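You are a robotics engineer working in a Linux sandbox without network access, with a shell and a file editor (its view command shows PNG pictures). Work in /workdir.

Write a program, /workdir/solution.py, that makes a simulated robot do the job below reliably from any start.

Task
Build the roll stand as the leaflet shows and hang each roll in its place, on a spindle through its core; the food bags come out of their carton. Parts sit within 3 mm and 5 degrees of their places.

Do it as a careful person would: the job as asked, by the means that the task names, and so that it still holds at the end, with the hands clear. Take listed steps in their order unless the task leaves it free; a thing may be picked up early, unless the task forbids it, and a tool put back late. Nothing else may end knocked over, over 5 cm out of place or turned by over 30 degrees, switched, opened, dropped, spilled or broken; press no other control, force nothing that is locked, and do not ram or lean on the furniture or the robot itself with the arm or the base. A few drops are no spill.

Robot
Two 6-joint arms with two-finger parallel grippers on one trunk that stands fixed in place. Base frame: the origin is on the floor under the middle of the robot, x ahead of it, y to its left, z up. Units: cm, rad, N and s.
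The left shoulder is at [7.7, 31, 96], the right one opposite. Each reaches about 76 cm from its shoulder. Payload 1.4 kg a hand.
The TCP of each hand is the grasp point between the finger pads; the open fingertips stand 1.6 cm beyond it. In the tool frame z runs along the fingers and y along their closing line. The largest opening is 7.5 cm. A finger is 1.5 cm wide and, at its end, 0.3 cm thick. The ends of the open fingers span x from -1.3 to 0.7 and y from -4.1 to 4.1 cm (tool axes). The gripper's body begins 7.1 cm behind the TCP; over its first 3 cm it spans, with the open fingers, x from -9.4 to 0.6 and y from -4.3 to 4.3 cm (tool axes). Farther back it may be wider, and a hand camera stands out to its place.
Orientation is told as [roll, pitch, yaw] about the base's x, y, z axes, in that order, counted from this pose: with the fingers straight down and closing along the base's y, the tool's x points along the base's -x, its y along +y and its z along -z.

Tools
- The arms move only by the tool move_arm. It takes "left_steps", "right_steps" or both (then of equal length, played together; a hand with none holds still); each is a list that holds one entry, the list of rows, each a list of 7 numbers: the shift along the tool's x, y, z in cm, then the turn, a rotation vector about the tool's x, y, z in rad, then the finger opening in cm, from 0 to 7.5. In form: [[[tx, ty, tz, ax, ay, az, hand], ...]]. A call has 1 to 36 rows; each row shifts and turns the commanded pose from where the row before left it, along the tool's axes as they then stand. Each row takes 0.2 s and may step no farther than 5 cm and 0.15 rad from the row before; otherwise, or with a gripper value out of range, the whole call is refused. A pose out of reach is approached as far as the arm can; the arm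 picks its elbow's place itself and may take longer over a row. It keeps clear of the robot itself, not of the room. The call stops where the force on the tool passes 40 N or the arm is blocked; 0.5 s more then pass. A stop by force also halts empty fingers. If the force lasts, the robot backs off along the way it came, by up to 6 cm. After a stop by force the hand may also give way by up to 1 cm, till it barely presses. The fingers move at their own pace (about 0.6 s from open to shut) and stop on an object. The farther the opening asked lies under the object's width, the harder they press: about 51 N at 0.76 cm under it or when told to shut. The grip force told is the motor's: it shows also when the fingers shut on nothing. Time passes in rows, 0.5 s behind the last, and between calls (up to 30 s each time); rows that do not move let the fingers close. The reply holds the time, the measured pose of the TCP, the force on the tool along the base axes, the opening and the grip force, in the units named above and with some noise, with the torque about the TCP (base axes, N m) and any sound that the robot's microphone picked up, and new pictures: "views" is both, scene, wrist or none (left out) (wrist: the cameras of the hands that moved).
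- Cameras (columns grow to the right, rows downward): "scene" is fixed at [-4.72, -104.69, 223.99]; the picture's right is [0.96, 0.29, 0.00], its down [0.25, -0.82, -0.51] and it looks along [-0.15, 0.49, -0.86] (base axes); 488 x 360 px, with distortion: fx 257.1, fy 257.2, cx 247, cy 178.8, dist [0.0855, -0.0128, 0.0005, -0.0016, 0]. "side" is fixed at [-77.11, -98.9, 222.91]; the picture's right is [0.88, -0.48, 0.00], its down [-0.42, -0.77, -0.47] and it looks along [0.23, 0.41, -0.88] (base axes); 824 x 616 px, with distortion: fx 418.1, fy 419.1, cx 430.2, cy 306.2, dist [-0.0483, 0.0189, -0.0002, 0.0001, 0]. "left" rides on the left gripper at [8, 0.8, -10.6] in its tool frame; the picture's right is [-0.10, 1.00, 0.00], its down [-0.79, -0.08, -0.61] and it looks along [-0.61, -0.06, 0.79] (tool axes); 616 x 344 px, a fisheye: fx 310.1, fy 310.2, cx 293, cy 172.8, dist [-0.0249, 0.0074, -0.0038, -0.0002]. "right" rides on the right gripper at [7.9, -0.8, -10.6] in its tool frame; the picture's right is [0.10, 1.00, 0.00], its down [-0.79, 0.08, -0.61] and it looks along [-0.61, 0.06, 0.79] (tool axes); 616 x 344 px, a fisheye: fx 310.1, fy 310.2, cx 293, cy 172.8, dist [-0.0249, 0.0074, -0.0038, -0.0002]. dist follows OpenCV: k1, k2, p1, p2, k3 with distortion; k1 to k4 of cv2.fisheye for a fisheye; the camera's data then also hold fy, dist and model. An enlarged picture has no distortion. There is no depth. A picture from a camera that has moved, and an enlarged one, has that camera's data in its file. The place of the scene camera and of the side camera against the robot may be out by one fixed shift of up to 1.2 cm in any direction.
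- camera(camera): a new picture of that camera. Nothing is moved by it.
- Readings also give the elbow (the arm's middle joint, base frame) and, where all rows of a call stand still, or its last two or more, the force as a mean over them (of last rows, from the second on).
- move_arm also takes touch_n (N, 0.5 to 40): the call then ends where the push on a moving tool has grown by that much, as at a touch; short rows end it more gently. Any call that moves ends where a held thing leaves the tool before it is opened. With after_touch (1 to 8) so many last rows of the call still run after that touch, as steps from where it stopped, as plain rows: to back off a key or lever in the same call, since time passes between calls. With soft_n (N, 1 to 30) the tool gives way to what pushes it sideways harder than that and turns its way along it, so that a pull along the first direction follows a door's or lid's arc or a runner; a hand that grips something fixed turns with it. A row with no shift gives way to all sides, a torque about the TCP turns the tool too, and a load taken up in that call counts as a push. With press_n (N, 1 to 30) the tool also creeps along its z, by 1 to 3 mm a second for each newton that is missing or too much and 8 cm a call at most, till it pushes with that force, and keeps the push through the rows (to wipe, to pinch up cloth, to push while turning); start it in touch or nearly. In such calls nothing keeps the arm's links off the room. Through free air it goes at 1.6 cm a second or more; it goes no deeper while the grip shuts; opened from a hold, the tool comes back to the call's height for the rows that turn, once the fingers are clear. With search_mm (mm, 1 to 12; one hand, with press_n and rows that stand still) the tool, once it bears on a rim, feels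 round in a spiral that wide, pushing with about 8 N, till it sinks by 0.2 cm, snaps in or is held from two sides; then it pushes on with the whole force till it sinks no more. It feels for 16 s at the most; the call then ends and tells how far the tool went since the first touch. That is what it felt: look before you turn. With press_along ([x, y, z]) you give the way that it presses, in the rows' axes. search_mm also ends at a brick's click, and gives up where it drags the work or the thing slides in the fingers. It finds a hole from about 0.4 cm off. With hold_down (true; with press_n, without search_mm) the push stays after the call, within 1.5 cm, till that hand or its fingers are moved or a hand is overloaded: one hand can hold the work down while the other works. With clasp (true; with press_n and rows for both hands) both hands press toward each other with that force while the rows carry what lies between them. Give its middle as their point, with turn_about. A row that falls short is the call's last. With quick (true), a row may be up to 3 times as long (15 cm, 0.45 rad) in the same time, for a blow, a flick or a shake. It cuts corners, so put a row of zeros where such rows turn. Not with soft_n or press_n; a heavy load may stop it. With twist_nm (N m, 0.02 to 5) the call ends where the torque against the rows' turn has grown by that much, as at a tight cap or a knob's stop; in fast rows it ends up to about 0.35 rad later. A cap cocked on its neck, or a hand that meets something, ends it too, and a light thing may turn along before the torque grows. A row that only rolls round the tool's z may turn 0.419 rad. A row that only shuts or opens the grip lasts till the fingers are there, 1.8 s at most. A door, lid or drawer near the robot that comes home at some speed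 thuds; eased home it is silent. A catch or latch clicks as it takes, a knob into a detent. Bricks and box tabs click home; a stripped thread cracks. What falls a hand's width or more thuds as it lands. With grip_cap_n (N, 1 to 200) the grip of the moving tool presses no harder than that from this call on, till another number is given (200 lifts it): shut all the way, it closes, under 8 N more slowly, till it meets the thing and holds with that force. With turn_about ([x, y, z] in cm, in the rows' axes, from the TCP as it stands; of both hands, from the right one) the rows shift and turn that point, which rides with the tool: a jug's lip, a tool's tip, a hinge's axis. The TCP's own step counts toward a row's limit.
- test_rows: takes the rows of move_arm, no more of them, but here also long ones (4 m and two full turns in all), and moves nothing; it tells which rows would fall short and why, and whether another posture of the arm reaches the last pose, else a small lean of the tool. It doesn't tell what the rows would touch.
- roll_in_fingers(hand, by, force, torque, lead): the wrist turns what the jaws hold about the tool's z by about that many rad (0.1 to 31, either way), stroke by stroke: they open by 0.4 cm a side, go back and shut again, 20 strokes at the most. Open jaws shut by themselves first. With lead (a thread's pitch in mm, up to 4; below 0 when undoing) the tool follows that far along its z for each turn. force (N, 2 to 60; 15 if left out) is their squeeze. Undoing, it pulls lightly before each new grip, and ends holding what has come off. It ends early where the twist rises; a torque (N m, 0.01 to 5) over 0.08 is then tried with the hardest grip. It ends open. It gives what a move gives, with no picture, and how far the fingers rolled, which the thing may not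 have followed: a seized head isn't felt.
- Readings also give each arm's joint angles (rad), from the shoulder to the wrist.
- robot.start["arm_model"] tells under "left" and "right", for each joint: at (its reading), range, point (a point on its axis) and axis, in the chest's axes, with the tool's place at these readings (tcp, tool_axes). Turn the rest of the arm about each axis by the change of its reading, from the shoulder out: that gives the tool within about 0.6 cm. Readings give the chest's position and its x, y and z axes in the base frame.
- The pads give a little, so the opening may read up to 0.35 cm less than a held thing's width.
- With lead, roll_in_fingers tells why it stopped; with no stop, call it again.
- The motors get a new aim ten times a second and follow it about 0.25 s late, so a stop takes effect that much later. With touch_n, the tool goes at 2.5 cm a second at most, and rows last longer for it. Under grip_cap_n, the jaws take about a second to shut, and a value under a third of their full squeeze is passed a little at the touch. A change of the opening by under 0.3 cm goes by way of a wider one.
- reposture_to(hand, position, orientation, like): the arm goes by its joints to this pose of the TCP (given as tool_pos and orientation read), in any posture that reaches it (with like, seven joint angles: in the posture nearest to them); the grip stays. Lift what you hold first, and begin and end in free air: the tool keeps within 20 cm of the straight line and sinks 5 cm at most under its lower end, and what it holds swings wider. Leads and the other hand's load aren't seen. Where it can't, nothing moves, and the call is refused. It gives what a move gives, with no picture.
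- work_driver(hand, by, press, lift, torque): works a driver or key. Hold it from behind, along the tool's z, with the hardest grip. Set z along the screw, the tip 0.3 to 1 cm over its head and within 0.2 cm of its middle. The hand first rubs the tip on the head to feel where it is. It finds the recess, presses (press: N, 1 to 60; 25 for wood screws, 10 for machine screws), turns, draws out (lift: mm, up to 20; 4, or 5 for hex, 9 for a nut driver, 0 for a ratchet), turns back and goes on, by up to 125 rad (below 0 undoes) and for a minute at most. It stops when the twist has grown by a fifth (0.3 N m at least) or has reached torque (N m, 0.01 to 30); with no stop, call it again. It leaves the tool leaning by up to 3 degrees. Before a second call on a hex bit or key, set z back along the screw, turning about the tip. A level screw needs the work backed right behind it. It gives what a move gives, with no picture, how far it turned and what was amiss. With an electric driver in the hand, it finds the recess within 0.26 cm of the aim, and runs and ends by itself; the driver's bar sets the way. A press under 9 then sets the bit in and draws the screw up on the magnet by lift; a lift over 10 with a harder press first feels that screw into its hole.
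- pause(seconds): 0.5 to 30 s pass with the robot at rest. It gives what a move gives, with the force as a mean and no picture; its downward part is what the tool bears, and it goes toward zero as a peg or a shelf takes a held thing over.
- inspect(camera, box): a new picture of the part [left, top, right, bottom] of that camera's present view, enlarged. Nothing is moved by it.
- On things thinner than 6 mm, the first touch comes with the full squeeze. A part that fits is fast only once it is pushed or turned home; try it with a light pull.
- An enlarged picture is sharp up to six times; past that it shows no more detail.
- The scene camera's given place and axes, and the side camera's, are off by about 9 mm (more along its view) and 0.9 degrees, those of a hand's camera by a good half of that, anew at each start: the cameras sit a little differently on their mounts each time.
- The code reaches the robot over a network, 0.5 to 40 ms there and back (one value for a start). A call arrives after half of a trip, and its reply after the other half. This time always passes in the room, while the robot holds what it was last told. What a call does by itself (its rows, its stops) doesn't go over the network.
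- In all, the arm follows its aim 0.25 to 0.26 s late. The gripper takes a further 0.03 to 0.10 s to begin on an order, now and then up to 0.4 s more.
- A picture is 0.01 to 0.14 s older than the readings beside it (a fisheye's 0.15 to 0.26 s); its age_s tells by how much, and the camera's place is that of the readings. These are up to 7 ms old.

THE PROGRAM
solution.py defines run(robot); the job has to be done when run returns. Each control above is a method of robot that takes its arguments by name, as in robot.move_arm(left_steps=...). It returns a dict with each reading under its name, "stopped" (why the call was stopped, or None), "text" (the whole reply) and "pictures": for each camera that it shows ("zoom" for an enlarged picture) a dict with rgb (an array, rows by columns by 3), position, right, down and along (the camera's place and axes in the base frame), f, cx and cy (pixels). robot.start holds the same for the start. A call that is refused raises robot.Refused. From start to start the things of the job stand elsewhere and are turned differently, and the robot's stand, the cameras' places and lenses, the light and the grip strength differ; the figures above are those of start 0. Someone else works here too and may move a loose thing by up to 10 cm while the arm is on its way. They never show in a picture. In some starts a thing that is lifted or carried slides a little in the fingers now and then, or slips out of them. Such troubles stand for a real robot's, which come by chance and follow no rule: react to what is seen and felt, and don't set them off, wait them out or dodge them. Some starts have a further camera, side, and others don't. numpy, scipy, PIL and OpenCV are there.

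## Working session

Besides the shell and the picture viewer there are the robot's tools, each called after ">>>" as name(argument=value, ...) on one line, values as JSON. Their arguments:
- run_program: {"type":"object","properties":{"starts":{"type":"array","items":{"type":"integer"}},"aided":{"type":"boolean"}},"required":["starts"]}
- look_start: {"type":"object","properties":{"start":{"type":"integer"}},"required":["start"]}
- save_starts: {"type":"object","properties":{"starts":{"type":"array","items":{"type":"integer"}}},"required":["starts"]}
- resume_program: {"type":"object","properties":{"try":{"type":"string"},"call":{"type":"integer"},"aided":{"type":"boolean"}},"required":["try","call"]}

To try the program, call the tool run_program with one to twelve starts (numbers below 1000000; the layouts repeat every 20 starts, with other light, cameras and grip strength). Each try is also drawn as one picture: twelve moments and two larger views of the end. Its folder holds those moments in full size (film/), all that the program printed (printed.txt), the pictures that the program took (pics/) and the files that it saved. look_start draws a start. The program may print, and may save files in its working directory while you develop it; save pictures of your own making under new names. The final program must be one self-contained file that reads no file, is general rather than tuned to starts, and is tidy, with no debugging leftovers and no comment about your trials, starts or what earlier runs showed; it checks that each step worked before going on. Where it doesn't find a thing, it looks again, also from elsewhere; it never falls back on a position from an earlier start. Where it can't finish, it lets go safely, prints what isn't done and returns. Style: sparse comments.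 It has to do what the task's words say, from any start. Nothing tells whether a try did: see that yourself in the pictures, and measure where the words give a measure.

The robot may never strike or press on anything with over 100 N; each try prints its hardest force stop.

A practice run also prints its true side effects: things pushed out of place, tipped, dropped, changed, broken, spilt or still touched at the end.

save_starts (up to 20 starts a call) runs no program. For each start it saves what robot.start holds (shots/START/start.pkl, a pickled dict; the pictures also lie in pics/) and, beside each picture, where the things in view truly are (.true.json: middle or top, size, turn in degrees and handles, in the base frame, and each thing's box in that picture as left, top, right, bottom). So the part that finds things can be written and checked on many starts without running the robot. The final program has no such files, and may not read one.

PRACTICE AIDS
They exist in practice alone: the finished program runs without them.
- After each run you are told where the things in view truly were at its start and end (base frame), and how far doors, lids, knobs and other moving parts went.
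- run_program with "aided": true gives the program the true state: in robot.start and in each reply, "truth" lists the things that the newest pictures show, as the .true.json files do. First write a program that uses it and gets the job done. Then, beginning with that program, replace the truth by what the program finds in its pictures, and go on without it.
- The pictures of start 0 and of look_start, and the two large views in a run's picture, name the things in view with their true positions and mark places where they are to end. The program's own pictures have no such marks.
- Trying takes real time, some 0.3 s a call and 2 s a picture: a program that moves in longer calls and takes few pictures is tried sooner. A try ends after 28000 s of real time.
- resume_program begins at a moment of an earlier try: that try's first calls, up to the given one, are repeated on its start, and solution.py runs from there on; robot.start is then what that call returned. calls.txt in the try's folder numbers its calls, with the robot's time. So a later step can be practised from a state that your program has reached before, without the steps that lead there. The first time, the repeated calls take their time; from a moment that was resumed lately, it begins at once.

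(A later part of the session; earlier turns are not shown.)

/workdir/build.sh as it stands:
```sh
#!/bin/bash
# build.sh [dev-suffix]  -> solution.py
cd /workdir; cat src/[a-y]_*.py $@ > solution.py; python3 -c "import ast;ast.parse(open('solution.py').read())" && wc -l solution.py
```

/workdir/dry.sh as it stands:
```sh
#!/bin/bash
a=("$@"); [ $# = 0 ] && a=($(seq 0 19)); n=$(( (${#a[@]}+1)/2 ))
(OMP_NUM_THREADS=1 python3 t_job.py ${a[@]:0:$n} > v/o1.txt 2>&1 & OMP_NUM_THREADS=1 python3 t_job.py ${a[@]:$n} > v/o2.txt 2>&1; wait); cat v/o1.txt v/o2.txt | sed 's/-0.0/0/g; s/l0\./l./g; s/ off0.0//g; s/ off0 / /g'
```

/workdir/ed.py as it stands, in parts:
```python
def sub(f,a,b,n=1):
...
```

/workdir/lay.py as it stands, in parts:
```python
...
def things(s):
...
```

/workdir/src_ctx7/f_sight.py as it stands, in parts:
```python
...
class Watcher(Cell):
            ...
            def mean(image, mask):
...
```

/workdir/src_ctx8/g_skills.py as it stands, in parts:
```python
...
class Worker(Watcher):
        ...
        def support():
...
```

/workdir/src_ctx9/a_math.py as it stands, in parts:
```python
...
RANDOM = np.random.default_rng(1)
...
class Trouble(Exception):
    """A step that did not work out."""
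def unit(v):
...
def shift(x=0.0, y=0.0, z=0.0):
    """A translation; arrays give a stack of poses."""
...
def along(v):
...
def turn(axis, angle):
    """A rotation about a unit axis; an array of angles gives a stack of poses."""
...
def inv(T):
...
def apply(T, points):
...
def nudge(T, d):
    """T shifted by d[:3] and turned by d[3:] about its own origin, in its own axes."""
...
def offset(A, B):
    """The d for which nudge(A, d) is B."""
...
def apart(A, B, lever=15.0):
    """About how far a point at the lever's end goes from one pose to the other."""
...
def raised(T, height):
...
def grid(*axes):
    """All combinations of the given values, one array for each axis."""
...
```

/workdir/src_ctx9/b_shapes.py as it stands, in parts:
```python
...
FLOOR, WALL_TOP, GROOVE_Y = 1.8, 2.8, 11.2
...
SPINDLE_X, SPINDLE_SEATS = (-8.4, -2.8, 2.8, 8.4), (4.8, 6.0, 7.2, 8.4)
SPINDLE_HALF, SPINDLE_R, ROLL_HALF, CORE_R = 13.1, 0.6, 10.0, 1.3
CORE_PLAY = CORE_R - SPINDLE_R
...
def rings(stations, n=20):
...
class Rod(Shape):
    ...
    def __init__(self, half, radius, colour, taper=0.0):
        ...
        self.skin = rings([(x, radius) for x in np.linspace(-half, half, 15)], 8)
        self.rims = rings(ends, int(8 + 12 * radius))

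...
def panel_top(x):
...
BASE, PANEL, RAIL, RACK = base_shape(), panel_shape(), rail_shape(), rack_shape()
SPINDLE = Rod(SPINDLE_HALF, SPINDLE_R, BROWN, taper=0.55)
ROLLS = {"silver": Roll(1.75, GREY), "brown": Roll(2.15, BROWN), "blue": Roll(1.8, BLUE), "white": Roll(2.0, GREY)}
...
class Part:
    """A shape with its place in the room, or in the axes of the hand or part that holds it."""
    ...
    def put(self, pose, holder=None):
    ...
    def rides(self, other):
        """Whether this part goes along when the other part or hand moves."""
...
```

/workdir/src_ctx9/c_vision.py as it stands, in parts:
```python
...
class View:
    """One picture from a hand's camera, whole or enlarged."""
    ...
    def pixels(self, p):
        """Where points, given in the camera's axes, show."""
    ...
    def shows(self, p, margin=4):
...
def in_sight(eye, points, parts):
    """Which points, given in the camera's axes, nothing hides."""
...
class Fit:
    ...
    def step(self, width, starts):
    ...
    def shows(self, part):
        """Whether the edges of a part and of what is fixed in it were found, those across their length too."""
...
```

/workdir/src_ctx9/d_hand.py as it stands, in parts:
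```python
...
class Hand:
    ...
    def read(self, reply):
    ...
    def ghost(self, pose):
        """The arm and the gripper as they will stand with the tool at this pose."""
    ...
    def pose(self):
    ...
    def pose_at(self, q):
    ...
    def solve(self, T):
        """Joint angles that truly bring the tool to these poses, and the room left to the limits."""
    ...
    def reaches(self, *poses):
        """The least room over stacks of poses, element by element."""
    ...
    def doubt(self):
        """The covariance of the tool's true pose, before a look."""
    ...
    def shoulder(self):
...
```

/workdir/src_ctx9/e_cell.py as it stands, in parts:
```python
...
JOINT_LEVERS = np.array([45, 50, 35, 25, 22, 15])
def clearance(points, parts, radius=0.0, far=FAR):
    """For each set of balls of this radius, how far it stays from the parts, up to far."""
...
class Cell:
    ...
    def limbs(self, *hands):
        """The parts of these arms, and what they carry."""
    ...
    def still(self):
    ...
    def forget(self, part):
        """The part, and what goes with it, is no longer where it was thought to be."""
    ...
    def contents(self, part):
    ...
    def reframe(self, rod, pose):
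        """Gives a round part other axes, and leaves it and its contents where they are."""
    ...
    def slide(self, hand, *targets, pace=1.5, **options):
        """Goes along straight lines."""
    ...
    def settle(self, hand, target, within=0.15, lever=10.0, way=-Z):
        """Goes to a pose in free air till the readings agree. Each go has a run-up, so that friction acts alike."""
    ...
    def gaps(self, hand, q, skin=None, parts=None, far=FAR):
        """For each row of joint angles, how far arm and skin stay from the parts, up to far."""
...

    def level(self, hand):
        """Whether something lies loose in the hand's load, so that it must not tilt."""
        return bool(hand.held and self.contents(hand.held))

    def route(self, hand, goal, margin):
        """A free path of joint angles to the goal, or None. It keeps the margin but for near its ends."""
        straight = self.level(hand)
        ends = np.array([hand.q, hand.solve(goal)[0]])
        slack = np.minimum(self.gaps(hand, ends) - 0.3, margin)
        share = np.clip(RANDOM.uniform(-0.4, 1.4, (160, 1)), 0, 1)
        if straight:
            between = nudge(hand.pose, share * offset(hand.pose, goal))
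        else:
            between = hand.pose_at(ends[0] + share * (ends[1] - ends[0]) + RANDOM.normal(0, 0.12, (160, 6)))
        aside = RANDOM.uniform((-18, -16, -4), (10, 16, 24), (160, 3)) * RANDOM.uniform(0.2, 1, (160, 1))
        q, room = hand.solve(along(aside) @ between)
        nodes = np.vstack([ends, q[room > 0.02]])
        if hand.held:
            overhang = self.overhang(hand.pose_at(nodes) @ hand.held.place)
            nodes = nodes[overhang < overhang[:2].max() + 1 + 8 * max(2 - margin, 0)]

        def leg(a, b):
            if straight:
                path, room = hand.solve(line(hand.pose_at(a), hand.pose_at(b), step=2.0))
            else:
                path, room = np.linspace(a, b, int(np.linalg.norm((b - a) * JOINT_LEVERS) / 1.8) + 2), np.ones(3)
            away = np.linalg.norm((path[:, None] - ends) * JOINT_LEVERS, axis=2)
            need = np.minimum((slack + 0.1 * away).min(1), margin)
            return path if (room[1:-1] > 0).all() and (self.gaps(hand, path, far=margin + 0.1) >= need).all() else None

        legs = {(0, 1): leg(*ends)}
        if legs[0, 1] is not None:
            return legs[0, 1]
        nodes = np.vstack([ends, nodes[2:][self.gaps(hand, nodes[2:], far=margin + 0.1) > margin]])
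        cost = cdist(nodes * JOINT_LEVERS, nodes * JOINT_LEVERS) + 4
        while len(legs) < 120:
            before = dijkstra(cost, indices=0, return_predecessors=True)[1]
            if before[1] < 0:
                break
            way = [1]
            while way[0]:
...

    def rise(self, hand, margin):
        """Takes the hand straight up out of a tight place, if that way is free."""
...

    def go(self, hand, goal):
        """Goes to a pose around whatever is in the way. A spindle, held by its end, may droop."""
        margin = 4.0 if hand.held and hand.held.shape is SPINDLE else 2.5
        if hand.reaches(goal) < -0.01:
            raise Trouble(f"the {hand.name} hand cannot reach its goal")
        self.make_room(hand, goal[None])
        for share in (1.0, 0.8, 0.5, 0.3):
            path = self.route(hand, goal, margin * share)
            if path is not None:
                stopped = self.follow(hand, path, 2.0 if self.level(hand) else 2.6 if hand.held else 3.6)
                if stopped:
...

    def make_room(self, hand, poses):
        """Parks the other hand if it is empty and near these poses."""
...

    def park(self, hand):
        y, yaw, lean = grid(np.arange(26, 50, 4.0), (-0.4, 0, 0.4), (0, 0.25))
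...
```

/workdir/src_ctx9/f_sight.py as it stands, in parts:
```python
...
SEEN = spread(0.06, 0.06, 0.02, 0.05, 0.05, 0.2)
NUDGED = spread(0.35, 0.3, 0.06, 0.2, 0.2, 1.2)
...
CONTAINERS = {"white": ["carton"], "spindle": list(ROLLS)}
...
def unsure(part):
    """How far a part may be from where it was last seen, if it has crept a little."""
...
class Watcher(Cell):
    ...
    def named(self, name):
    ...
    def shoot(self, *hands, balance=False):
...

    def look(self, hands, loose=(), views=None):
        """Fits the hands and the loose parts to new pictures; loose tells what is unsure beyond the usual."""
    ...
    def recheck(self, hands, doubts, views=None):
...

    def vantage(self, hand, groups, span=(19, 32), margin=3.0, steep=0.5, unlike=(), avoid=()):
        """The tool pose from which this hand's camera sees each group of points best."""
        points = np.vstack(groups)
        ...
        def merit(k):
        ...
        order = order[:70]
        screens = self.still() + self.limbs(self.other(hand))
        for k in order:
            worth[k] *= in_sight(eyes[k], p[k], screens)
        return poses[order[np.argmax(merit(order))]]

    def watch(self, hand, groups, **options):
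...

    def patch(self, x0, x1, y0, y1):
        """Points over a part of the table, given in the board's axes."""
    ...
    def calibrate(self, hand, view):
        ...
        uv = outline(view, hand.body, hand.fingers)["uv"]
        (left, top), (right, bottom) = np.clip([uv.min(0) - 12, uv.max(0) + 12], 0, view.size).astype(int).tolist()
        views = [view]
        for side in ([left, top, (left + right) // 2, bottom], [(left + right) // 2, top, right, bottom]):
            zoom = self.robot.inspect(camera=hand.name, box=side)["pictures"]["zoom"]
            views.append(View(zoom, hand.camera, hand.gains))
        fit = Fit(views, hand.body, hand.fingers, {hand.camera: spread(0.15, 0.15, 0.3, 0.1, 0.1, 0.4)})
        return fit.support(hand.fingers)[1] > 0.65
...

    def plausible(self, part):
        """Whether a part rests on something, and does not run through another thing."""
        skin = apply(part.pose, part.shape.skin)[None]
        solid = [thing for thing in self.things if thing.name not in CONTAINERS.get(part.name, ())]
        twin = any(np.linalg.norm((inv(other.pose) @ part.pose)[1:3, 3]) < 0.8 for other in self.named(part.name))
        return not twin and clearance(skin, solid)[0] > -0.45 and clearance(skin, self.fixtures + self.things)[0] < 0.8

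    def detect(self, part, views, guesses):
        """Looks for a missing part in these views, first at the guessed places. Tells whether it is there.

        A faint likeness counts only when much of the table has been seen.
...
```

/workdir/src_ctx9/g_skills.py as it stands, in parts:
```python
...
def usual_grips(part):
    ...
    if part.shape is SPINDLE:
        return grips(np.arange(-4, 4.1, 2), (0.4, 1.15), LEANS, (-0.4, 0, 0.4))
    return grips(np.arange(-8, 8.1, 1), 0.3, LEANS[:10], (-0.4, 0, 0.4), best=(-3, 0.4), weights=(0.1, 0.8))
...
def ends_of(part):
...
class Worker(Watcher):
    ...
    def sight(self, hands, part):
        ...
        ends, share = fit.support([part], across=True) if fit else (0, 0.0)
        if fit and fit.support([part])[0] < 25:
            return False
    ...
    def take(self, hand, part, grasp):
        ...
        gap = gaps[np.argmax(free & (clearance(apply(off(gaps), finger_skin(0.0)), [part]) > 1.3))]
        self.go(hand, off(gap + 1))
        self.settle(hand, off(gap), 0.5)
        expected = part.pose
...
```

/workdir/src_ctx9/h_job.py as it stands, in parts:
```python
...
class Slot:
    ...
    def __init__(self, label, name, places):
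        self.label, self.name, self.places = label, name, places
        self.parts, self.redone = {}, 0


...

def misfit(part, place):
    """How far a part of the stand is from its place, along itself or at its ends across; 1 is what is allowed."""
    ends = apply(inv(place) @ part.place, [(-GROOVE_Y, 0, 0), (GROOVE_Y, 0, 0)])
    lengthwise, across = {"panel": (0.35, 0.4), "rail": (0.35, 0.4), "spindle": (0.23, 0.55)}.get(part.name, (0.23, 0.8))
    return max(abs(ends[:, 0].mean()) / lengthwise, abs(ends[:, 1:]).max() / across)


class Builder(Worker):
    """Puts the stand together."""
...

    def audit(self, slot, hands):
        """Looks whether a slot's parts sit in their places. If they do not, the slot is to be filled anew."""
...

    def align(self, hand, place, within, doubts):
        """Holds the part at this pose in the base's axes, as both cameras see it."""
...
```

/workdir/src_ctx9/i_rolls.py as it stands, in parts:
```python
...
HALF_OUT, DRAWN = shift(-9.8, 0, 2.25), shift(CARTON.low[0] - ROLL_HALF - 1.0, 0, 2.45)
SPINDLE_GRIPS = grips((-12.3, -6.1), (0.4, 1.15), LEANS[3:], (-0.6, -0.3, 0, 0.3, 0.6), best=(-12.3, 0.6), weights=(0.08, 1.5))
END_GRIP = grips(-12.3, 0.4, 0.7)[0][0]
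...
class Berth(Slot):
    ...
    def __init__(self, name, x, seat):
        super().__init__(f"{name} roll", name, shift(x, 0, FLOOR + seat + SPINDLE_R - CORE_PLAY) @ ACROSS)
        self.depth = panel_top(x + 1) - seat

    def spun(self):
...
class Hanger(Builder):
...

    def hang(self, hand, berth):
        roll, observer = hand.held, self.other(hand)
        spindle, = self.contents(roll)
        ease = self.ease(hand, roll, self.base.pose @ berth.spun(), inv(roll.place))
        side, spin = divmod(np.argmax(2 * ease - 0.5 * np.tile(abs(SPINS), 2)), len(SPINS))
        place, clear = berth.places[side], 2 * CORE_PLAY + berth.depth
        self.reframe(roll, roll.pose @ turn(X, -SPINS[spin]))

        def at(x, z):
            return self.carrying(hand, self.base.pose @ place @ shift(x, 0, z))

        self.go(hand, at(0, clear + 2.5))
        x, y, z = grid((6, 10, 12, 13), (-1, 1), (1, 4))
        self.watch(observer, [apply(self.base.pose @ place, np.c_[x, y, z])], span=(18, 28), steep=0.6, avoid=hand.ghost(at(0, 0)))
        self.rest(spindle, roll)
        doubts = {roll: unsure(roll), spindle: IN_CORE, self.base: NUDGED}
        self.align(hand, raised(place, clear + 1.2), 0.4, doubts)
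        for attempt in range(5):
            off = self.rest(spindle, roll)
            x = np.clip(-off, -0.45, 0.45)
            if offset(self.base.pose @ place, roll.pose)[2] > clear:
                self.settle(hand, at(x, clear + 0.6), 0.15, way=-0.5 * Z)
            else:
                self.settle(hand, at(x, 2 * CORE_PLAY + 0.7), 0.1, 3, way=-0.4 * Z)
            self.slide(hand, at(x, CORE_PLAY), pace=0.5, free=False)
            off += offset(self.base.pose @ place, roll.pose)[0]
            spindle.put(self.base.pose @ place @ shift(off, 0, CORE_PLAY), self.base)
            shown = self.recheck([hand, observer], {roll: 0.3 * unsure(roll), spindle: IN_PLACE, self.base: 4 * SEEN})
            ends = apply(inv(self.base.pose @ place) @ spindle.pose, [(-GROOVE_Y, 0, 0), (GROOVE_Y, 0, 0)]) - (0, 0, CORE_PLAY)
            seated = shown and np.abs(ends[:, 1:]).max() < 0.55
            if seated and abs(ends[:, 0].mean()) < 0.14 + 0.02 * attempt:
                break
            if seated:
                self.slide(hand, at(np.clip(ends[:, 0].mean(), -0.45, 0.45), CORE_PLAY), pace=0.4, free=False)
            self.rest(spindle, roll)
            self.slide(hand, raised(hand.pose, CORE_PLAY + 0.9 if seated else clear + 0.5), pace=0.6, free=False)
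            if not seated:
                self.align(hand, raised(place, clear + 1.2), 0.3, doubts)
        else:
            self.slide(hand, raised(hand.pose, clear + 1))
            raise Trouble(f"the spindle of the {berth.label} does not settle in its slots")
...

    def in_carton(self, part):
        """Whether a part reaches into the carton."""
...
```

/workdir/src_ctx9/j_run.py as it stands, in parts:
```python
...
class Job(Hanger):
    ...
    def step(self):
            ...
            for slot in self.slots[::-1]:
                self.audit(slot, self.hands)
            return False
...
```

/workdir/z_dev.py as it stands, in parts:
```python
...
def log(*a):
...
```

```bash
cd /workdir && cat > e.py <<'E'
from ed import *
sub('b_shapes.py','13.1, 0.6, 10.0, 1.3','13.1, 0.6, 9.94, 1.3')
sub('b_shapes.py','self.rims = rings(ends, int(8 + 12 * radius))','self.rims = rings(ends, 32)')
sub('i_rolls.py','grips((-12.3, -6.1), (0.4, 1.15),','grips((-12.3, -6.1), (0.4, 1.1, 1.4),')
sub('g_skills.py','grips(np.arange(-4, 4.1, 2), (0.4, 1.15), LEANS','grips(np.arange(-4, 4.1, 2), (0.4, 1.1, 1.4), LEANS')
# level routes
between('e_cell.py','    def level(self, hand):','    def rise(self','''    def level(self, hand):
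        """Whether something lies loose in the hand's load, so that it must not tilt."""
        return bool(hand.held and self.contents(hand.held))

    def levelled(self, hand, poses):
        """These tool poses, turned as little as will do for a load that must not tilt."""
        if not self.level(hand):
            return poses
        axis = (poses @ hand.held.place)[:, :3, 0]
        tilt = np.einsum("ni,nij->nj", unit(np.cross(Z, axis)) * np.arcsin(axis[:, 2:]), poses[:, :3, :3])
        return nudge(poses, np.c_[0 * tilt, tilt])

    def route(self, hand, goal, margin):
        """A free path of joint angles to the goal, or None. It keeps the margin but for near its ends."""
        ends = np.array([hand.q, hand.solve(goal)[0]])
        slack = np.minimum(self.gaps(hand, ends) - 0.3, margin)
        share = np.clip(RANDOM.uniform(-0.4, 1.4, (160, 1)), 0, 1)
        between = hand.pose_at(ends[0] + share * (ends[1] - ends[0]) + RANDOM.normal(0, 0.12, (160, 6)))
        aside = RANDOM.uniform((-18, -16, -4), (10, 16, 24), (160, 3)) * RANDOM.uniform(0.2, 1, (160, 1))
        q, room = hand.solve(along(aside) @ self.levelled(hand, between))
        nodes = np.vstack([ends, q[room > 0.02]])
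        if hand.held:
            overhang = self.overhang(hand.pose_at(nodes) @ hand.held.place)
            nodes = nodes[overhang < overhang[:2].max() + 1 + 8 * max(2 - margin, 0)]

        def leg(a, b):
            path = np.linspace(a, b, int(np.linalg.norm((b - a) * JOINT_LEVERS) / 1.8) + 2)
            if self.level(hand):
                path, room = hand.solve(self.levelled(hand, hand.pose_at(path)))
                if (room[1:-1] < 0).any() or abs(np.diff(path, axis=0)).max() > 0.3:
                    return None
                path[[0, -1]] = a, b
            away = np.linalg.norm((path[:, None] - ends) * JOINT_LEVERS, axis=2)
            need = np.minimum((slack + 0.1 * away).min(1), margin)
            return path if (self.gaps(hand, path, far=margin + 0.1) >= need).all() else None

        legs = {(0, 1): leg(*ends)}
        if legs[0, 1] is not None:
            return legs[0, 1]
        nodes = np.vstack([ends, nodes[2:][self.gaps(hand, nodes[2:], far=margin + 0.1) > margin]])
        cost = cdist(nodes * JOINT_LEVERS, nodes * JOINT_LEVERS) + 4
        while len(legs) < 120:
            before = dijkstra(cost, indices=0, return_predecessors=True)[1]
            if before[1] < 0:
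                break
            way = [1]
            while way[0]:
                way.insert(0, before[way[0]])
            for a, b in zip(way, way[1:]):
                if (a, b) not in legs:
                    legs[a, b] = leg(nodes[a], nodes[b])
                if legs[a, b] is None:
                    cost[a, b] = cost[b, a] = 0
                    near = np.linalg.norm((nodes[:, None] - nodes[[a, b]]) * JOINT_LEVERS, axis=2) < 10
                    cost[np.ix_(*near.T)] *= 1.3
                    break
            else:
                return np.vstack([legs[pair] for pair in zip(way, way[1:])])
        return None

''')
between('e_cell.py','    def make_room(self','    def park(self','''    def make_room(self, hand, poses, least=0.8):
        """Parks the other hand if it is near these poses. With a load it only shifts, and only if it is this near."""
        other = self.other(hand)
        gap = self.gaps(hand, hand.solve(poses)[0], parts=self.limbs(other)).min()
        if gap < 2.5 and not other.held:
            self.park(other)
        elif gap < least:
            spots = along(RANDOM.uniform((-20, -30, 0), (10, 30, 20), (300, 3))) @ other.pose
            q, room = other.solve(spots)
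            parts = self.still() + self.limbs(hand) + [part for pose in poses for part in hand.ghost(pose)]
            toil = 0.04 * apart(other.pose, spots) + 0.2 * self.overhang(spots) + 99 * (room < 0.05)
            self.travel(other, spots[np.argmax(self.gaps(other, q, parts=parts) - toil)])

''')
between('e_cell.py','    def go(self, hand, goal):','        for share in (1.0, 0.8','''    def go(self, hand, goal):
        if hand.reaches(goal) < -0.01:
            raise Trouble(f"the {hand.name} hand cannot reach its goal")
        self.make_room(hand, goal[None])
        self.travel(hand, goal)

    def travel(self, hand, goal):
        """Goes to a pose around whatever is in the way. A spindle, held by its end, may droop."""
        margin = 4.0 if hand.held and hand.held.shape is SPINDLE else 2.5
''')
sub('g_skills.py','''        self.go(hand, off(gap + 1))
        self.settle(hand, off(gap), 0.5)''','''        if not part.rides(self.other(hand)):
            self.make_room(hand, off(np.array([0, gap])), 3.0)
        self.go(hand, off(gap + 1))
        self.settle(hand, off(gap), 0.5)''')
sub('g_skills.py','if fit and fit.support([part])[0] < 25:','if fit and fit.support([part])[0] < (10 if part.holder.name in ROLLS else 25):')
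# plausible
between('f_sight.py','    def plausible(self','    def detect(self','''    def plausible(self, part):
        """Whether a part rests on something, and does not run through another thing."""
        skin = apply(part.pose, part.shape.skin)[None]
        spine = apply(part.pose, (part.shape.low + part.shape.high) / 2 + np.linspace(-9, 9, 37)[:, None] * X)[None]
        solid = [thing for thing in self.things if thing.name not in CONTAINERS.get(part.name, ())]
        twin = any(np.linalg.norm((inv(other.pose) @ part.pose)[1:3, 3]) < 0.8 for other in self.named(part.name))
        return (not twin and clearance(skin, solid)[0] > -0.45 and clearance(spine, solid)[0] > 0
                and clearance(skin, self.fixtures + self.things)[0] < 0.8)

''')
# enlarged views
sub('f_sight.py','''    def look(self, hands, loose=(), views=None):''','''    def enlarge(self, hand, box):
        zoom = self.robot.inspect(camera=hand.name, box=np.asarray(box, int).tolist())["pictures"]["zoom"]
        return View(zoom, hand.camera, hand.gains)

    def close_ups(self, hands, points):
        """New views from these hands, and enlarged ones of the points that they have in plain sight."""
        views = self.shoot(*hands)
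        for hand in hands:
            p = apply(inv(hand.camera.pose), points)
            for point in p[hand.lens.shows(p, 15) & in_sight(hand.camera.pose, p, self.parts())]:
                half = np.clip(1300 / np.linalg.norm(point), 52, 110)
                middle = np.clip(hand.lens.pixels(point), half, hand.lens.size - half)
                views.append(self.enlarge(hand, np.r_[middle - half, middle + half]))
        return views

    def look(self, hands, loose=(), views=None):''')
sub('f_sight.py','''        views = [view]
        for side in ([left, top, (left + right) // 2, bottom], [(left + right) // 2, top, right, bottom]):
            zoom = self.robot.inspect(camera=hand.name, box=side)["pictures"]["zoom"]
            views.append(View(zoom, hand.camera, hand.gains))
''','''        middle = (left + right) // 2
        views = [view, self.enlarge(hand, (left, top, middle, bottom)), self.enlarge(hand, (middle, top, right, bottom))]
''')
sub('f_sight.py',"view.size).astype(int).tolist()","view.size)")
sub('f_sight.py',"        screens = self.still() + self.limbs(self.other(hand))\n","        screens = self.still() + self.limbs(self.other(hand)) + list(avoid)\n")
# audit
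between('h_job.py','def misfit(part','class Builder','''def misfit(part, place):
    """How far a part of the stand is from its place, along itself or at its ends across; 1 is what is allowed."""
    ends = apply(inv(place) @ part.place, [(-GROOVE_Y, 0, 0), (GROOVE_Y, 0, 0)])
    lengthwise, across = {"panel": (0.35, 0.4), "rail": (0.35, 0.4), "spindle": (0.19, 0.55)}.get(part.name, (0.19, 0.8))
    return max(abs(ends[:, 0].mean()) / lengthwise, abs(ends[:, 1:]).max() / across)


''')
between('h_job.py','    def audit(self','    def align(self','''    def examine(self, slot, hands, doubts):
        """Looks at the parts in a slot, with enlarged views of a spindle's ends."""
        return self.recheck(hands, doubts, self.close_ups(hands, apply(self.base.pose, slot.marks)))

    def shift_view(self, hand, slot, eyes):
        """Takes a camera to where it sees the nearer end of a slot's last part from a new side."""
        eyes.append(hand.camera.pose)
        ends = sorted(ends_of(list(slot.parts)[-1]), key=lambda end: np.linalg.norm(end[0] - hand.shoulder()))
        self.watch(hand, ends[:1], span=(20, 30), steep=0.7, unlike=eyes)

    def audit(self, slot, hands, leeway=1.0):
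        """Looks whether a slot's parts sit in their places. If they do not, the slot is to be filled anew."""
        doubts, eyes, shown = {**dict.fromkeys(slot.parts, IN_PLACE), self.base: NUDGED}, [], False
        for hand in hands + hands[:1] + [None]:
            if self.examine(slot, hands, doubts):
                shown, worst = True, max(misfit(*item) for item in slot.parts.items())
                if worst < leeway + 0.15 * slot.redone:
                    for part, place in slot.parts.items():
                        part.place = place @ shift(offset(place, part.place)[0] * (part.shape is not RAIL))
                        part.doubt = None
                    return
            if hand:
                self.shift_view(hand, slot, eyes)
        slot.redone += 1
        for part in list(slot.parts) * (not shown):
            self.forget(part)
        self.vacate(slot)
        raise Trouble(f"the {slot.label} does not sit in its place")

''')
sub('h_job.py','''        self.parts, self.redone = {}, 0
''','''        self.parts, self.redone, self.marks = {}, 0, np.zeros((0, 3))
''')
sub('j_run.py','self.audit(slot, self.hands)','self.audit(slot, self.hands, 1.3)')
sub('i_rolls.py','''        self.depth = panel_top(x + 1) - seat
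''','''        self.depth, self.marks = panel_top(x + 1) - seat, apply(self.places, [(12.2, 0, CORE_PLAY + SPINDLE_R)])[:, 0]
''')
between('i_rolls.py','    def hang(self','    def in_carton(self','''    def hang(self, hand, berth):
        roll, observer = hand.held, self.other(hand)
        spindle, = self.contents(roll)
        ease = self.ease(hand, roll, self.base.pose @ berth.spun(), inv(roll.place))
        side, spin = divmod(np.argmax(2 * ease - 0.5 * np.tile(abs(SPINS), 2)), len(SPINS))
        place, clear, eyes = berth.places[side], 2 * CORE_PLAY + berth.depth, []
        self.reframe(roll, roll.pose @ turn(X, -SPINS[spin]))

        def at(x, z):
            return self.carrying(hand, self.base.pose @ place @ shift(x, 0, z))

        def observe():
            spots = [grid((6, 10, 12, 13), (-1, 1), (2.3, 4)), grid((10.5, 12.2, 13), (-0.6, 0.6), 1.0)]
            self.watch(observer, [apply(self.base.pose @ place, np.column_stack(spot)) for spot in spots], span=(18, 28),
                       steep=0.6, unlike=eyes, avoid=hand.ghost(at(0, 0)) + [Part("", roll.shape, place, self.base)])
            eyes.append(observer.camera.pose)

        self.go(hand, at(0, clear + 2.5))
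        observe()
        self.rest(spindle, roll)
        doubts = {roll: unsure(roll), spindle: IN_CORE, self.base: NUDGED}
        self.align(hand, raised(place, clear + 1.2), 0.4, doubts)
        for attempt in range(6):
            off = self.rest(spindle, roll)
            x = np.clip(-off, -0.45, 0.45)
            if offset(self.base.pose @ place, roll.pose)[2] > clear:
                self.settle(hand, at(x, clear + 0.6), 0.15, way=-0.5 * Z)
            else:
                self.settle(hand, at(x, 2 * CORE_PLAY + 0.7), 0.1, 3, way=-0.4 * Z)
            self.slide(hand, at(x, CORE_PLAY), pace=0.5, free=False)
            off += offset(self.base.pose @ place, roll.pose)[0]
            spindle.put(self.base.pose @ place @ shift(off, 0, CORE_PLAY), self.base)
            lowered = {roll: 0.3 * unsure(roll), spindle: IN_PLACE, self.base: 4 * SEEN}
            shown = self.examine(berth, [hand, observer], lowered)
            if not shown:
                observe()
                shown = self.examine(berth, [hand, observer], lowered)
            ends = apply(inv(self.base.pose @ place) @ spindle.pose, [(-GROOVE_Y, 0, 0), (GROOVE_Y, 0, 0)]) - (0, 0, CORE_PLAY)
            seated = shown and np.abs(ends[:, 1:]).max() < 0.55
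            if seated and abs(ends[:, 0].mean()) < 0.11 + 0.02 * attempt:
                break
            if seated:
                self.slide(hand, at(np.clip(ends[:, 0].mean(), -0.45, 0.45), CORE_PLAY), pace=0.4, free=False)
            self.rest(spindle, roll)
            self.slide(hand, raised(hand.pose, CORE_PLAY + 0.9 if seated else clear + 0.5), pace=0.6, free=False)
            if not seated:
                self.align(hand, raised(place, clear + 1.2), 0.3, doubts)
        else:
            self.slide(hand, raised(hand.pose, clear + 1))
            raise Trouble(f"the spindle of the {berth.label} does not settle in its slots")
        for attempt in range(4):
            self.settle(hand, at(0, 0.3), 0.07, 2, way=-0.4 * Z)
            self.examine(berth, [hand, observer], {roll: 0.1 * unsure(roll), self.base: 2 * SEEN})
            if abs(offset(self.base.pose @ place, roll.pose)[0]) < 0.08 + 0.02 * attempt:
                break
        self.let_go(hand, self.base)
        roll.place = place @ shift(offset(place, roll.place)[0])
        berth.parts = {roll: place, spindle: raised(place, CORE_PLAY)}
        self.audit(berth, [observer, hand])

''')
E
python3 e.py && cat >> z_dev.py <<'E'
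_ex=Job.examine
def _exx(s,slot,hands,doubts):
    r=_ex(s,slot,hands,doubts)
    if slot in s.berths: log('    EXAM',slot.name,bool(r),len(r.views) if r else '',*[f"{p.name} {(inv(s.base.pose)@p.pose)[1,3]:.2f} sd {np.sqrt(r.doubt(p)[0,0]) if r else 0:.2f}" for p in doubts if p is not s.base])
    return r
Job.examine=_exx
E
cat lg.py; cat z_run.py | head -5; grep -n "STEP\|RECOVER" runs/025_start27/log.txt | head -14
```

```text
"""lg.py run_glob level [from_call [to_call]]: level 0 = steps, 1 = +fits/moves summary, 2 = +main movers, 3 = all"""
import sys,glob,re
a=sys.argv;lv=int(a[2]);lo=int(a[3]) if len(a)>3 else 0;hi=int(a[4]) if len(a)>4 else 9999
for f in sorted(glob.glob(f'runs/{a[1]}/log.txt')):
    print('==',f);out=[];c=0;last=9;lw="";pw=''
    for l in open(f):
        l=l.rstrip();m=re.match(r'c(\d+) (.*)',l)
        if not m: continue
        c=int(m[1]);t=m[2]
        if not lo<=c<=hi: continue
        w=t.split()[0] if t.split() else ''
        if w=='Traceback' or (w=='!!' and pw=='!!'): continue
        pw=w
        k=3 if w.startswith('~') or w in('recheck','sight','try_place') else 2 if w.startswith(('*','=TRUE','=SEEN')) or w in('settle','jaws','rise') else 1 if re.match(r'fit\d',w) or w in('slide','go','watch','align','park','calibrate','let_go','scan','lift','show','seek','RELEASE','enter','audit','insert','fill','load','line_up','run_in','find','!!') else None if w=='->' else 0
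        if k is None:
            if last<=lv and out and not (lw=='settle'): out[-1]+=' '+t.strip()
            continue
        last,lw=k,w
        if w=='slide': t=re.sub(r'(\([^()]*\) )+(\([^()]*\) )',r'..\2',t)
        t=re.sub(r"\{[^}]*\}|( \.)+(?= |$)| sd \([^)]*\)" if lv<3 else r"\{[^}]*\}",'',t)
        if k<=lv: out.append(f'{c} {t.strip()}'[:200])
    print('\n'.join(out))
_KEY=dict(base='stand base',panel='panel',rail='rail',spindle='spindle',carton='carton',silver='silver',brown='brown',blue='blue',white='white')
def _true_board(T):
    pan=sorted([t['centre'] for t in T if 'panel' in t['name']],key=lambda c:-c[1]);br=[t['centre'] for t in T if 'brown' in t['name']]
    if len(pan)<2 or not br: return None
    d=np.array(pan[0])-br[0];yaw=np.arctan2(-d[0],d[1])
218:c31 STEP t=67
327:c59 STEP t=155
453:c84 STEP t=214
575:c110 STEP t=273
763:c147 STEP t=360
910:c174 STEP t=435
1111:c232 STEP t=558
1302:c287 STEP t=675
1476:c336 STEP t=781
1635:c370 RECOVER 1 t=868
1854:c386 STEP t=915
1950:c404 RECOVER 2 t=953
2190:c427 STEP t=1012
2385:c456 RECOVER 3 t=1081
```

```bash
cd /workdir && cat t_job.py | cut -c1-220; ./build.sh z_dev.py z_run.py && python3 smoke.py
```

```text
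"""dry run: ideal robot, no vision"""
from t_reach import *
import traceback
class Dry(Job):
    quiet=True
    def send(s,hand,poses,**k):
        hand.command=poses[-1];s.rows+=len(poses);s.calls+=1
        hand.reading=poses[-1];hand.q=hand.chain.solve(hand.reading)[0]
        hand.width=max(hand.opening,s.gw.get(hand,0)) if hand.opening>0 or hand.held else s.want
        if hand.held: hand.width=hand.girth
        for f,side in zip(hand.fingers,(-1,1)): f.place=shift(y=side*hand.width/2)
        hand.place=hand.pose_at(hand.q);hand.arm=hand.arm_at(hand.q);hand.drag*=0
    def follow(s,hand,path,pace,free=True,**k):
        r=hand.rows(path,pace);r[-1]=hand.chain.pose(path[-1]);s.send(hand,r)
    def take(s,hand,part,grasp):
        s.want=float(girth(part,grasp));s.o.append(f"{hand.name[0].upper()}:{part.name[:2]}{gs2(grasp)}");super().take(hand,part,grasp)
    def recheck(s,*a):
        s.looks+=1
        class F:
            def support(s,*a,**k): return 99,1.
        return F()
    def shoot(s,*a): return None
    def look(s,*a,**k): s.looks+=1
    def enter(s,hand,seat,place,doubts):
        s.slide(hand,s.carrying(hand,s.base.pose@place));return True
    def run_in(s,*a):
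        r=super().run_in(*a);s.o.append(f'off{r:.1f}');return r
    def meeting(s,*a):
        r=super().meeting(*a)
        if r: s.site=inv(s.board.pose)@r[0]
        return r
    def line_up(s,*a):
        r=super().line_up(*a);s.o.append('@%.0f,%.0f,%.0f/%.0f'%(*s.site[:3,3],np.degrees(heading(s.site))));return r
    def put_down(s,h,p): s.o.append(f"put{p[0,:2,3].round()},{np.degrees(heading(p[0])):.0f}");super().put_down(h,p)
if __name__=='__main__':
  for n in map(int,sys.argv[1:]) if sys.argv[1:] else range(20):
    c=cell(n,Dry);c.o=[];c.gw={};c.rows=c.calls=c.looks=0;c.carton=c.named('carton')[0];
    for x in c.things[8:]: x.doubt=SEEN
    t=time.time()
    try:
        for _ in range(14):
            if not c.step(): break
    except Exception as e: c.o.append('\n   !! '+repr(e)+' '+' '.join(f.name+':'+str(f.lineno) for f in traceback.extract_tb(e.__traceback__)[1:]))
    print(n,' '.join(c.o),f'| rows {c.rows} calls {c.calls} looks {c.looks} {time.time()-t:.0f}s',flush=True)
2743 solution.pysmoke ok
```

```bash
cd /workdir && python3 - <<'E'
s=open('t_job.py').read()
s=s.replace("    def shoot(s,*a): return None\n","    def shoot(s,*a): return None\n    def close_ups(s,*a): return None\n").replace("            def support(s,*a,**k): return 99,1.\n","            def support(s,*a,**k): return 99,1.\n")
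open('t_job.py','w').write(s)
E
time ./dry.sh 7 15 2 10 | cut -c1-700
```

```text
7 L:pa(1 l.6) R:pa(1 l.5) L:pa(1 l.6) L:ra(4 l.2) R:ra(-0 l-0.1H) L:ra(0 l.5) R:si(-1 l.4) L:sp(-12 l.6) @-11,-3,20/77 R:br(-3 l.4) L:sp(-12 l.6) @-1,-3,20/109 R:bl(-3 l.4) L:sp(-12 l.6) @-11,-3,17/90 R:wh(-3 l.2) L:sp(-12 l.8) @-5,-6,16/84 | rows 1838 calls 239 looks 61 37s
15 L:pa(1 l.3) L:pa(-6 l.9) L:ra(-6 l.8) R:ra(-4 l.8) L:ra(0 l.2) R:si(-1 l.4) L:sp(-12 l.6) @-2,-14,20/100 R:br(-3 l.4) L:sp(-12 l.6) @-4,-8,21/103 R:bl(-3 l.4) L:sp(-12 l.6) @-1,-9,20/96 R:wh(-8 l.4) R:wh(-5 l.3) L:sp(-6 l.6) @-4,-2,20/101 off5.8 @4,21,14/134 L:sp(-12 l.7) | rows 1962 calls 252 looks 61 42s
2 L:pa(1 l.3) R:pa(1 l.4) L:pa(1 l.3) L:ra(4 l.1) R:ra(0 l0H) L:ra(0 l.2) R:si(-1 l.4) L:sp(-12 l.4) @2,-1,19/98 off0.6 R:br(-3 l.4) L:sp(-12 l.4) @-4,2,17/100 R:bl(-3 l.4) L:sp(-6 l.5) @-5,-11,16/86 off6.0 @-4,-11,17/95 L:sp(-12 l.7) R:wh(-8 l.4) R:wh(-5 l.3) L:sp(-6 l.6) @-12,-13,18/87 off5.8 @-8,-6,18/90 L:sp(-12 l.7) | rows 2065 calls 285 looks 67 42s
10 L:pa(1 l.3) R:pa(1 l.3) L:pa(1 l.3) R:ra(-3 l.8) L:ra(0 l.2) 
   !! Trouble('no free way for the right hand') step:72 fill:171 insert:123 watch:187 go:210 travel:225 | rows 510 calls 75 looks 17 35s
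real	1m23.624s
user	2m39.325s
sys	0m3.808s
```

```bash
cd /workdir && cat > t_x.py <<'E'
from t_job import *
c=cell(10,Dry);c.o=[];c.gw={};c.rows=c.calls=c.looks=0;c.carton=c.named('carton')[0]
for x in c.things[8:]: x.doubt=SEEN
tr=c.travel
def travel(hand,goal):
    try: tr(hand,goal)
    except Trouble:
        q=hand.solve(goal)[0];print(hand.name,hand.q,q,hand.pose[:3,3],goal[:3,3],c.gaps(hand,np.array([hand.q,q])),c.left.pose[:3,3])
        for m in (2.5,2,1.2,.7,.3): print(m,[c.route(hand,goal,m) is not None for _ in range(3)])
        for p in c.still()+c.limbs(c.other(hand)): print(p.name,c.gaps(hand,np.linspace(hand.q,q,12),parts=[p]).round(1)) if c.gaps(hand,np.linspace(hand.q,q,12),parts=[p]).min()<2.5 else 0
        raise
c.travel=travel
try:
  for _ in range(5): c.step()
except Trouble as e: print(e)
print(c.o)
E
python3 t_x.py
```

```text
['L:pa(1 l0.3)', 'R:pa(1 l0.3)', 'L:pa(1 l0.3)', 'R:ra(-3 l0.8)', 'L:ra(0 l0.2)']
```

```bash
cd /workdir && cat > t_x.py <<'E'
from t_job import *
tr=Dry.travel
def travel(c,hand,goal):
    try: tr(c,hand,goal)
    except Trouble:
        q=hand.solve(goal)[0];print(hand.name,hand.q,q,hand.pose[:3,3],goal[:3,3],c.gaps(hand,np.array([hand.q,q])),c.left.pose[:3,3],c.left.q)
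        for m in (2.5,2,1.2,.7,.3): print(m,[c.route(hand,goal,m) is not None for _ in range(3)])
        for p in c.still()+c.limbs(c.other(hand)): print(p.name,c.gaps(hand,np.linspace(hand.q,q,12),parts=[p]).round(1)) if c.gaps(hand,np.linspace(hand.q,q,12),parts=[p]).min()<2.5 else 0
        raise
Dry.travel=travel
for n in (2,10):
  c=cell(n,Dry);c.o=[];c.gw={};c.rows=c.calls=c.looks=0;c.carton=c.named('carton')[0]
  for x in c.things[8:]: x.doubt=SEEN
  try:
    for _ in range(14):
        if not c.step(): break
  except Trouble as e: print(e)
print(c.o)
E
OMP_NUM_THREADS=1 python3 t_x.py
```

```text
right [ 0.1   0.84  0.99  1.2   0.78 -1.42] [ 1.81 -0.28  2.34  1.25  2.2   1.13] [ 53.39 -16.31  90.99] [  9.21 -15.55  92.51] [2.39 3.63] [ 29.   -13.28  88.03] [ 1.09  0.94  0.83  1.19  1.48 -0.47]
2.5 [False, False, False]
2 [False, False, False]
1.2 [False, False, False]
0.7 [False, False, False]
0.3 [False, False, False]
rail [2.4 3.5 7.5 7.5 7.5 7.5 7.5 7.5 7.5 7.5 7.5 7.5]
palm [ 7.1  3.5  2.3 -0.3 -2.7  0.1  2.3  5.2  7.1  7.5  7.5  7.5]
camera [ 7.5  7.5  7.5  2.  -1.6 -1.5 -0.9  2.2  5.8  7.5  7.5  7.5]
arm [ 7.5  7.5  7.5  7.5  7.5  5.9  1.1 -1.6  0.4  5.6  7.5  7.5]
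arm [ 5.6  2.7 -1.1 -3.1 -3.  -2.7 -4.9 -6.1 -0.8  4.4  7.5  7.5]
arm [ 3.5  1.5 -1.3 -3.3 -3.8 -0.3  3.4  5.6  7.5  7.5  7.5  7.5]
arm [ 3.4  2.7  1.8 -0.5 -3.7 -0.1  2.7  4.5  6.5  7.2  7.5  7.5]
no free way for the right hand
['L:pa(1 l0.3)', 'R:pa(1 l0.3)', 'L:pa(1 l0.3)', 'R:ra(-3 l0.8)', 'L:ra(0 l0.2)']
```

```bash
cd /workdir && cat > e.py <<'E'
from ed import *
sub('e_cell.py','if gap < 2.5 and not other.held:','if gap < 7 and not other.held:')
sub('f_sight.py','''    def vantage(self, hand, groups, span=(19, 32), margin=3.0, steep=0.5, unlike=(), avoid=()):
        """The tool pose from which this hand's camera sees each group of points best."""''','''    def vantages(self, hand, groups, span=(19, 32), margin=3.0, steep=0.5, unlike=(), avoid=()):
        """Tool poses from which this hand's camera sees each group of points, the best first."""''')
between('f_sight.py','        return poses[order[np.argmax(merit(order))]]','    def patch(self','''        return poses[order][np.argsort(-merit(order))]

    def watch(self, hand, groups, **options):
        """Goes to the best vantage point to which there is a way."""
        goals = self.vantages(hand, groups, **options)
        goal = next((goal for goal in goals[::4] if self.route(hand, goal, 1.5) is not None), goals[0])
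        if apart(goal, hand.pose) > 0.1:
            self.travel(hand, goal)

''')
E
python3 e.py; grep -n "vantage(" src/*.py z_*.py | cut -c1-120; time ./dry.sh 2 10 17 11| cut -c1-700; ./build.sh z_dev.py z_run.py && python3 smoke.py
```

```text
2 L:pa(1 l.3) R:pa(1 l.4) L:pa(1 l.3) L:ra(4 l.1) R:ra(0 l0H) L:ra(0 l.2) R:si(-1 l.4) L:sp(-12 l.4) @-2,-5,19/57 R:br(-3 l.4) L:sp(-12 l.4) @-1,-3,18/77 R:bl(-3 l.4) L:sp(-6 l.5) @-7,-3,15/81 off6.0 @-8,7,15/75 L:sp(-12 l.7) R:wh(-8 l.4) R:wh(-5 l.3) L:sp(-6 l.6) @-11,-10,19/67 off5.8 @-5,6,16/76 L:sp(-12 l.7) | rows 2099 calls 282 looks 66 47s
10 L:pa(1 l.3) R:pa(1 l.3) L:pa(1 l.3) R:ra(-3 l.8) L:ra(0 l.2) R:si(-1 l.4) L:sp(-6 l.6) @-5,4,16/113 off5.9 @-2,5,18/108 L:sp(-12 l.7) R:br(-3 l.4) L:sp(-6 l.6) @-6,-2,17/91 off5.9 @-10,-0,17/67 L:sp(-12 l.7) R:bl(-3 l.4) L:sp(-6 l.6) @-11,-0,15/92 off5.9 @-11,5,15/96 L:sp(-12 l.7) R:wh(-3 l.2) L:sp(-6 l.5) @-1,-7,17/106 off6.0 @-10,-3,17/57 L:sp(-12 l.7) | rows 2092 calls 286 looks 64 52s
17 L:pa(-5 l.8) L:pa(1 l.4) L:ra(4 l.3) R:ra(0 l0H) L:ra(0 l.2) R:si(-3 l.4) L:sp(-12 l.6) @-9,-13,18/86 R:br(-3 l.4) L:sp(-12 l.6) @-12,-22,15/83 off0.4 R:bl(-3 l.4) L:sp(-12 l.6) @-5,-5,19/97 off0.4 R:wh(-3 l.2) L:sp(-12 l.8) @-10,-20,18/99 | rows 1751 calls 224 looks 57 30s
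11 L:pa(1 l.5) L:pa(1 l.4) L:ra(-9 l.9) R:ra(6 l.0) L:ra(-1 l-0.1H) L:ra(0 l.2) R:si(-2 l.3) L:sp(-12 l.6) @-1,-25,17/106 R:br(-3 l.4) L:sp(-12 l.6) @-8,-24,20/92 R:bl(-3 l.4) L:sp(-12 l.6) @-3,-20,16/97 R:wh(-3 l.4) L:sp(-12 l.8) @-7,-32,19/95 | rows 1924 calls 236 looks 58 55s
2745 solution.py
real	1m43.969s
user	3m5.055s
sys	0m5.181s
smoke ok
```

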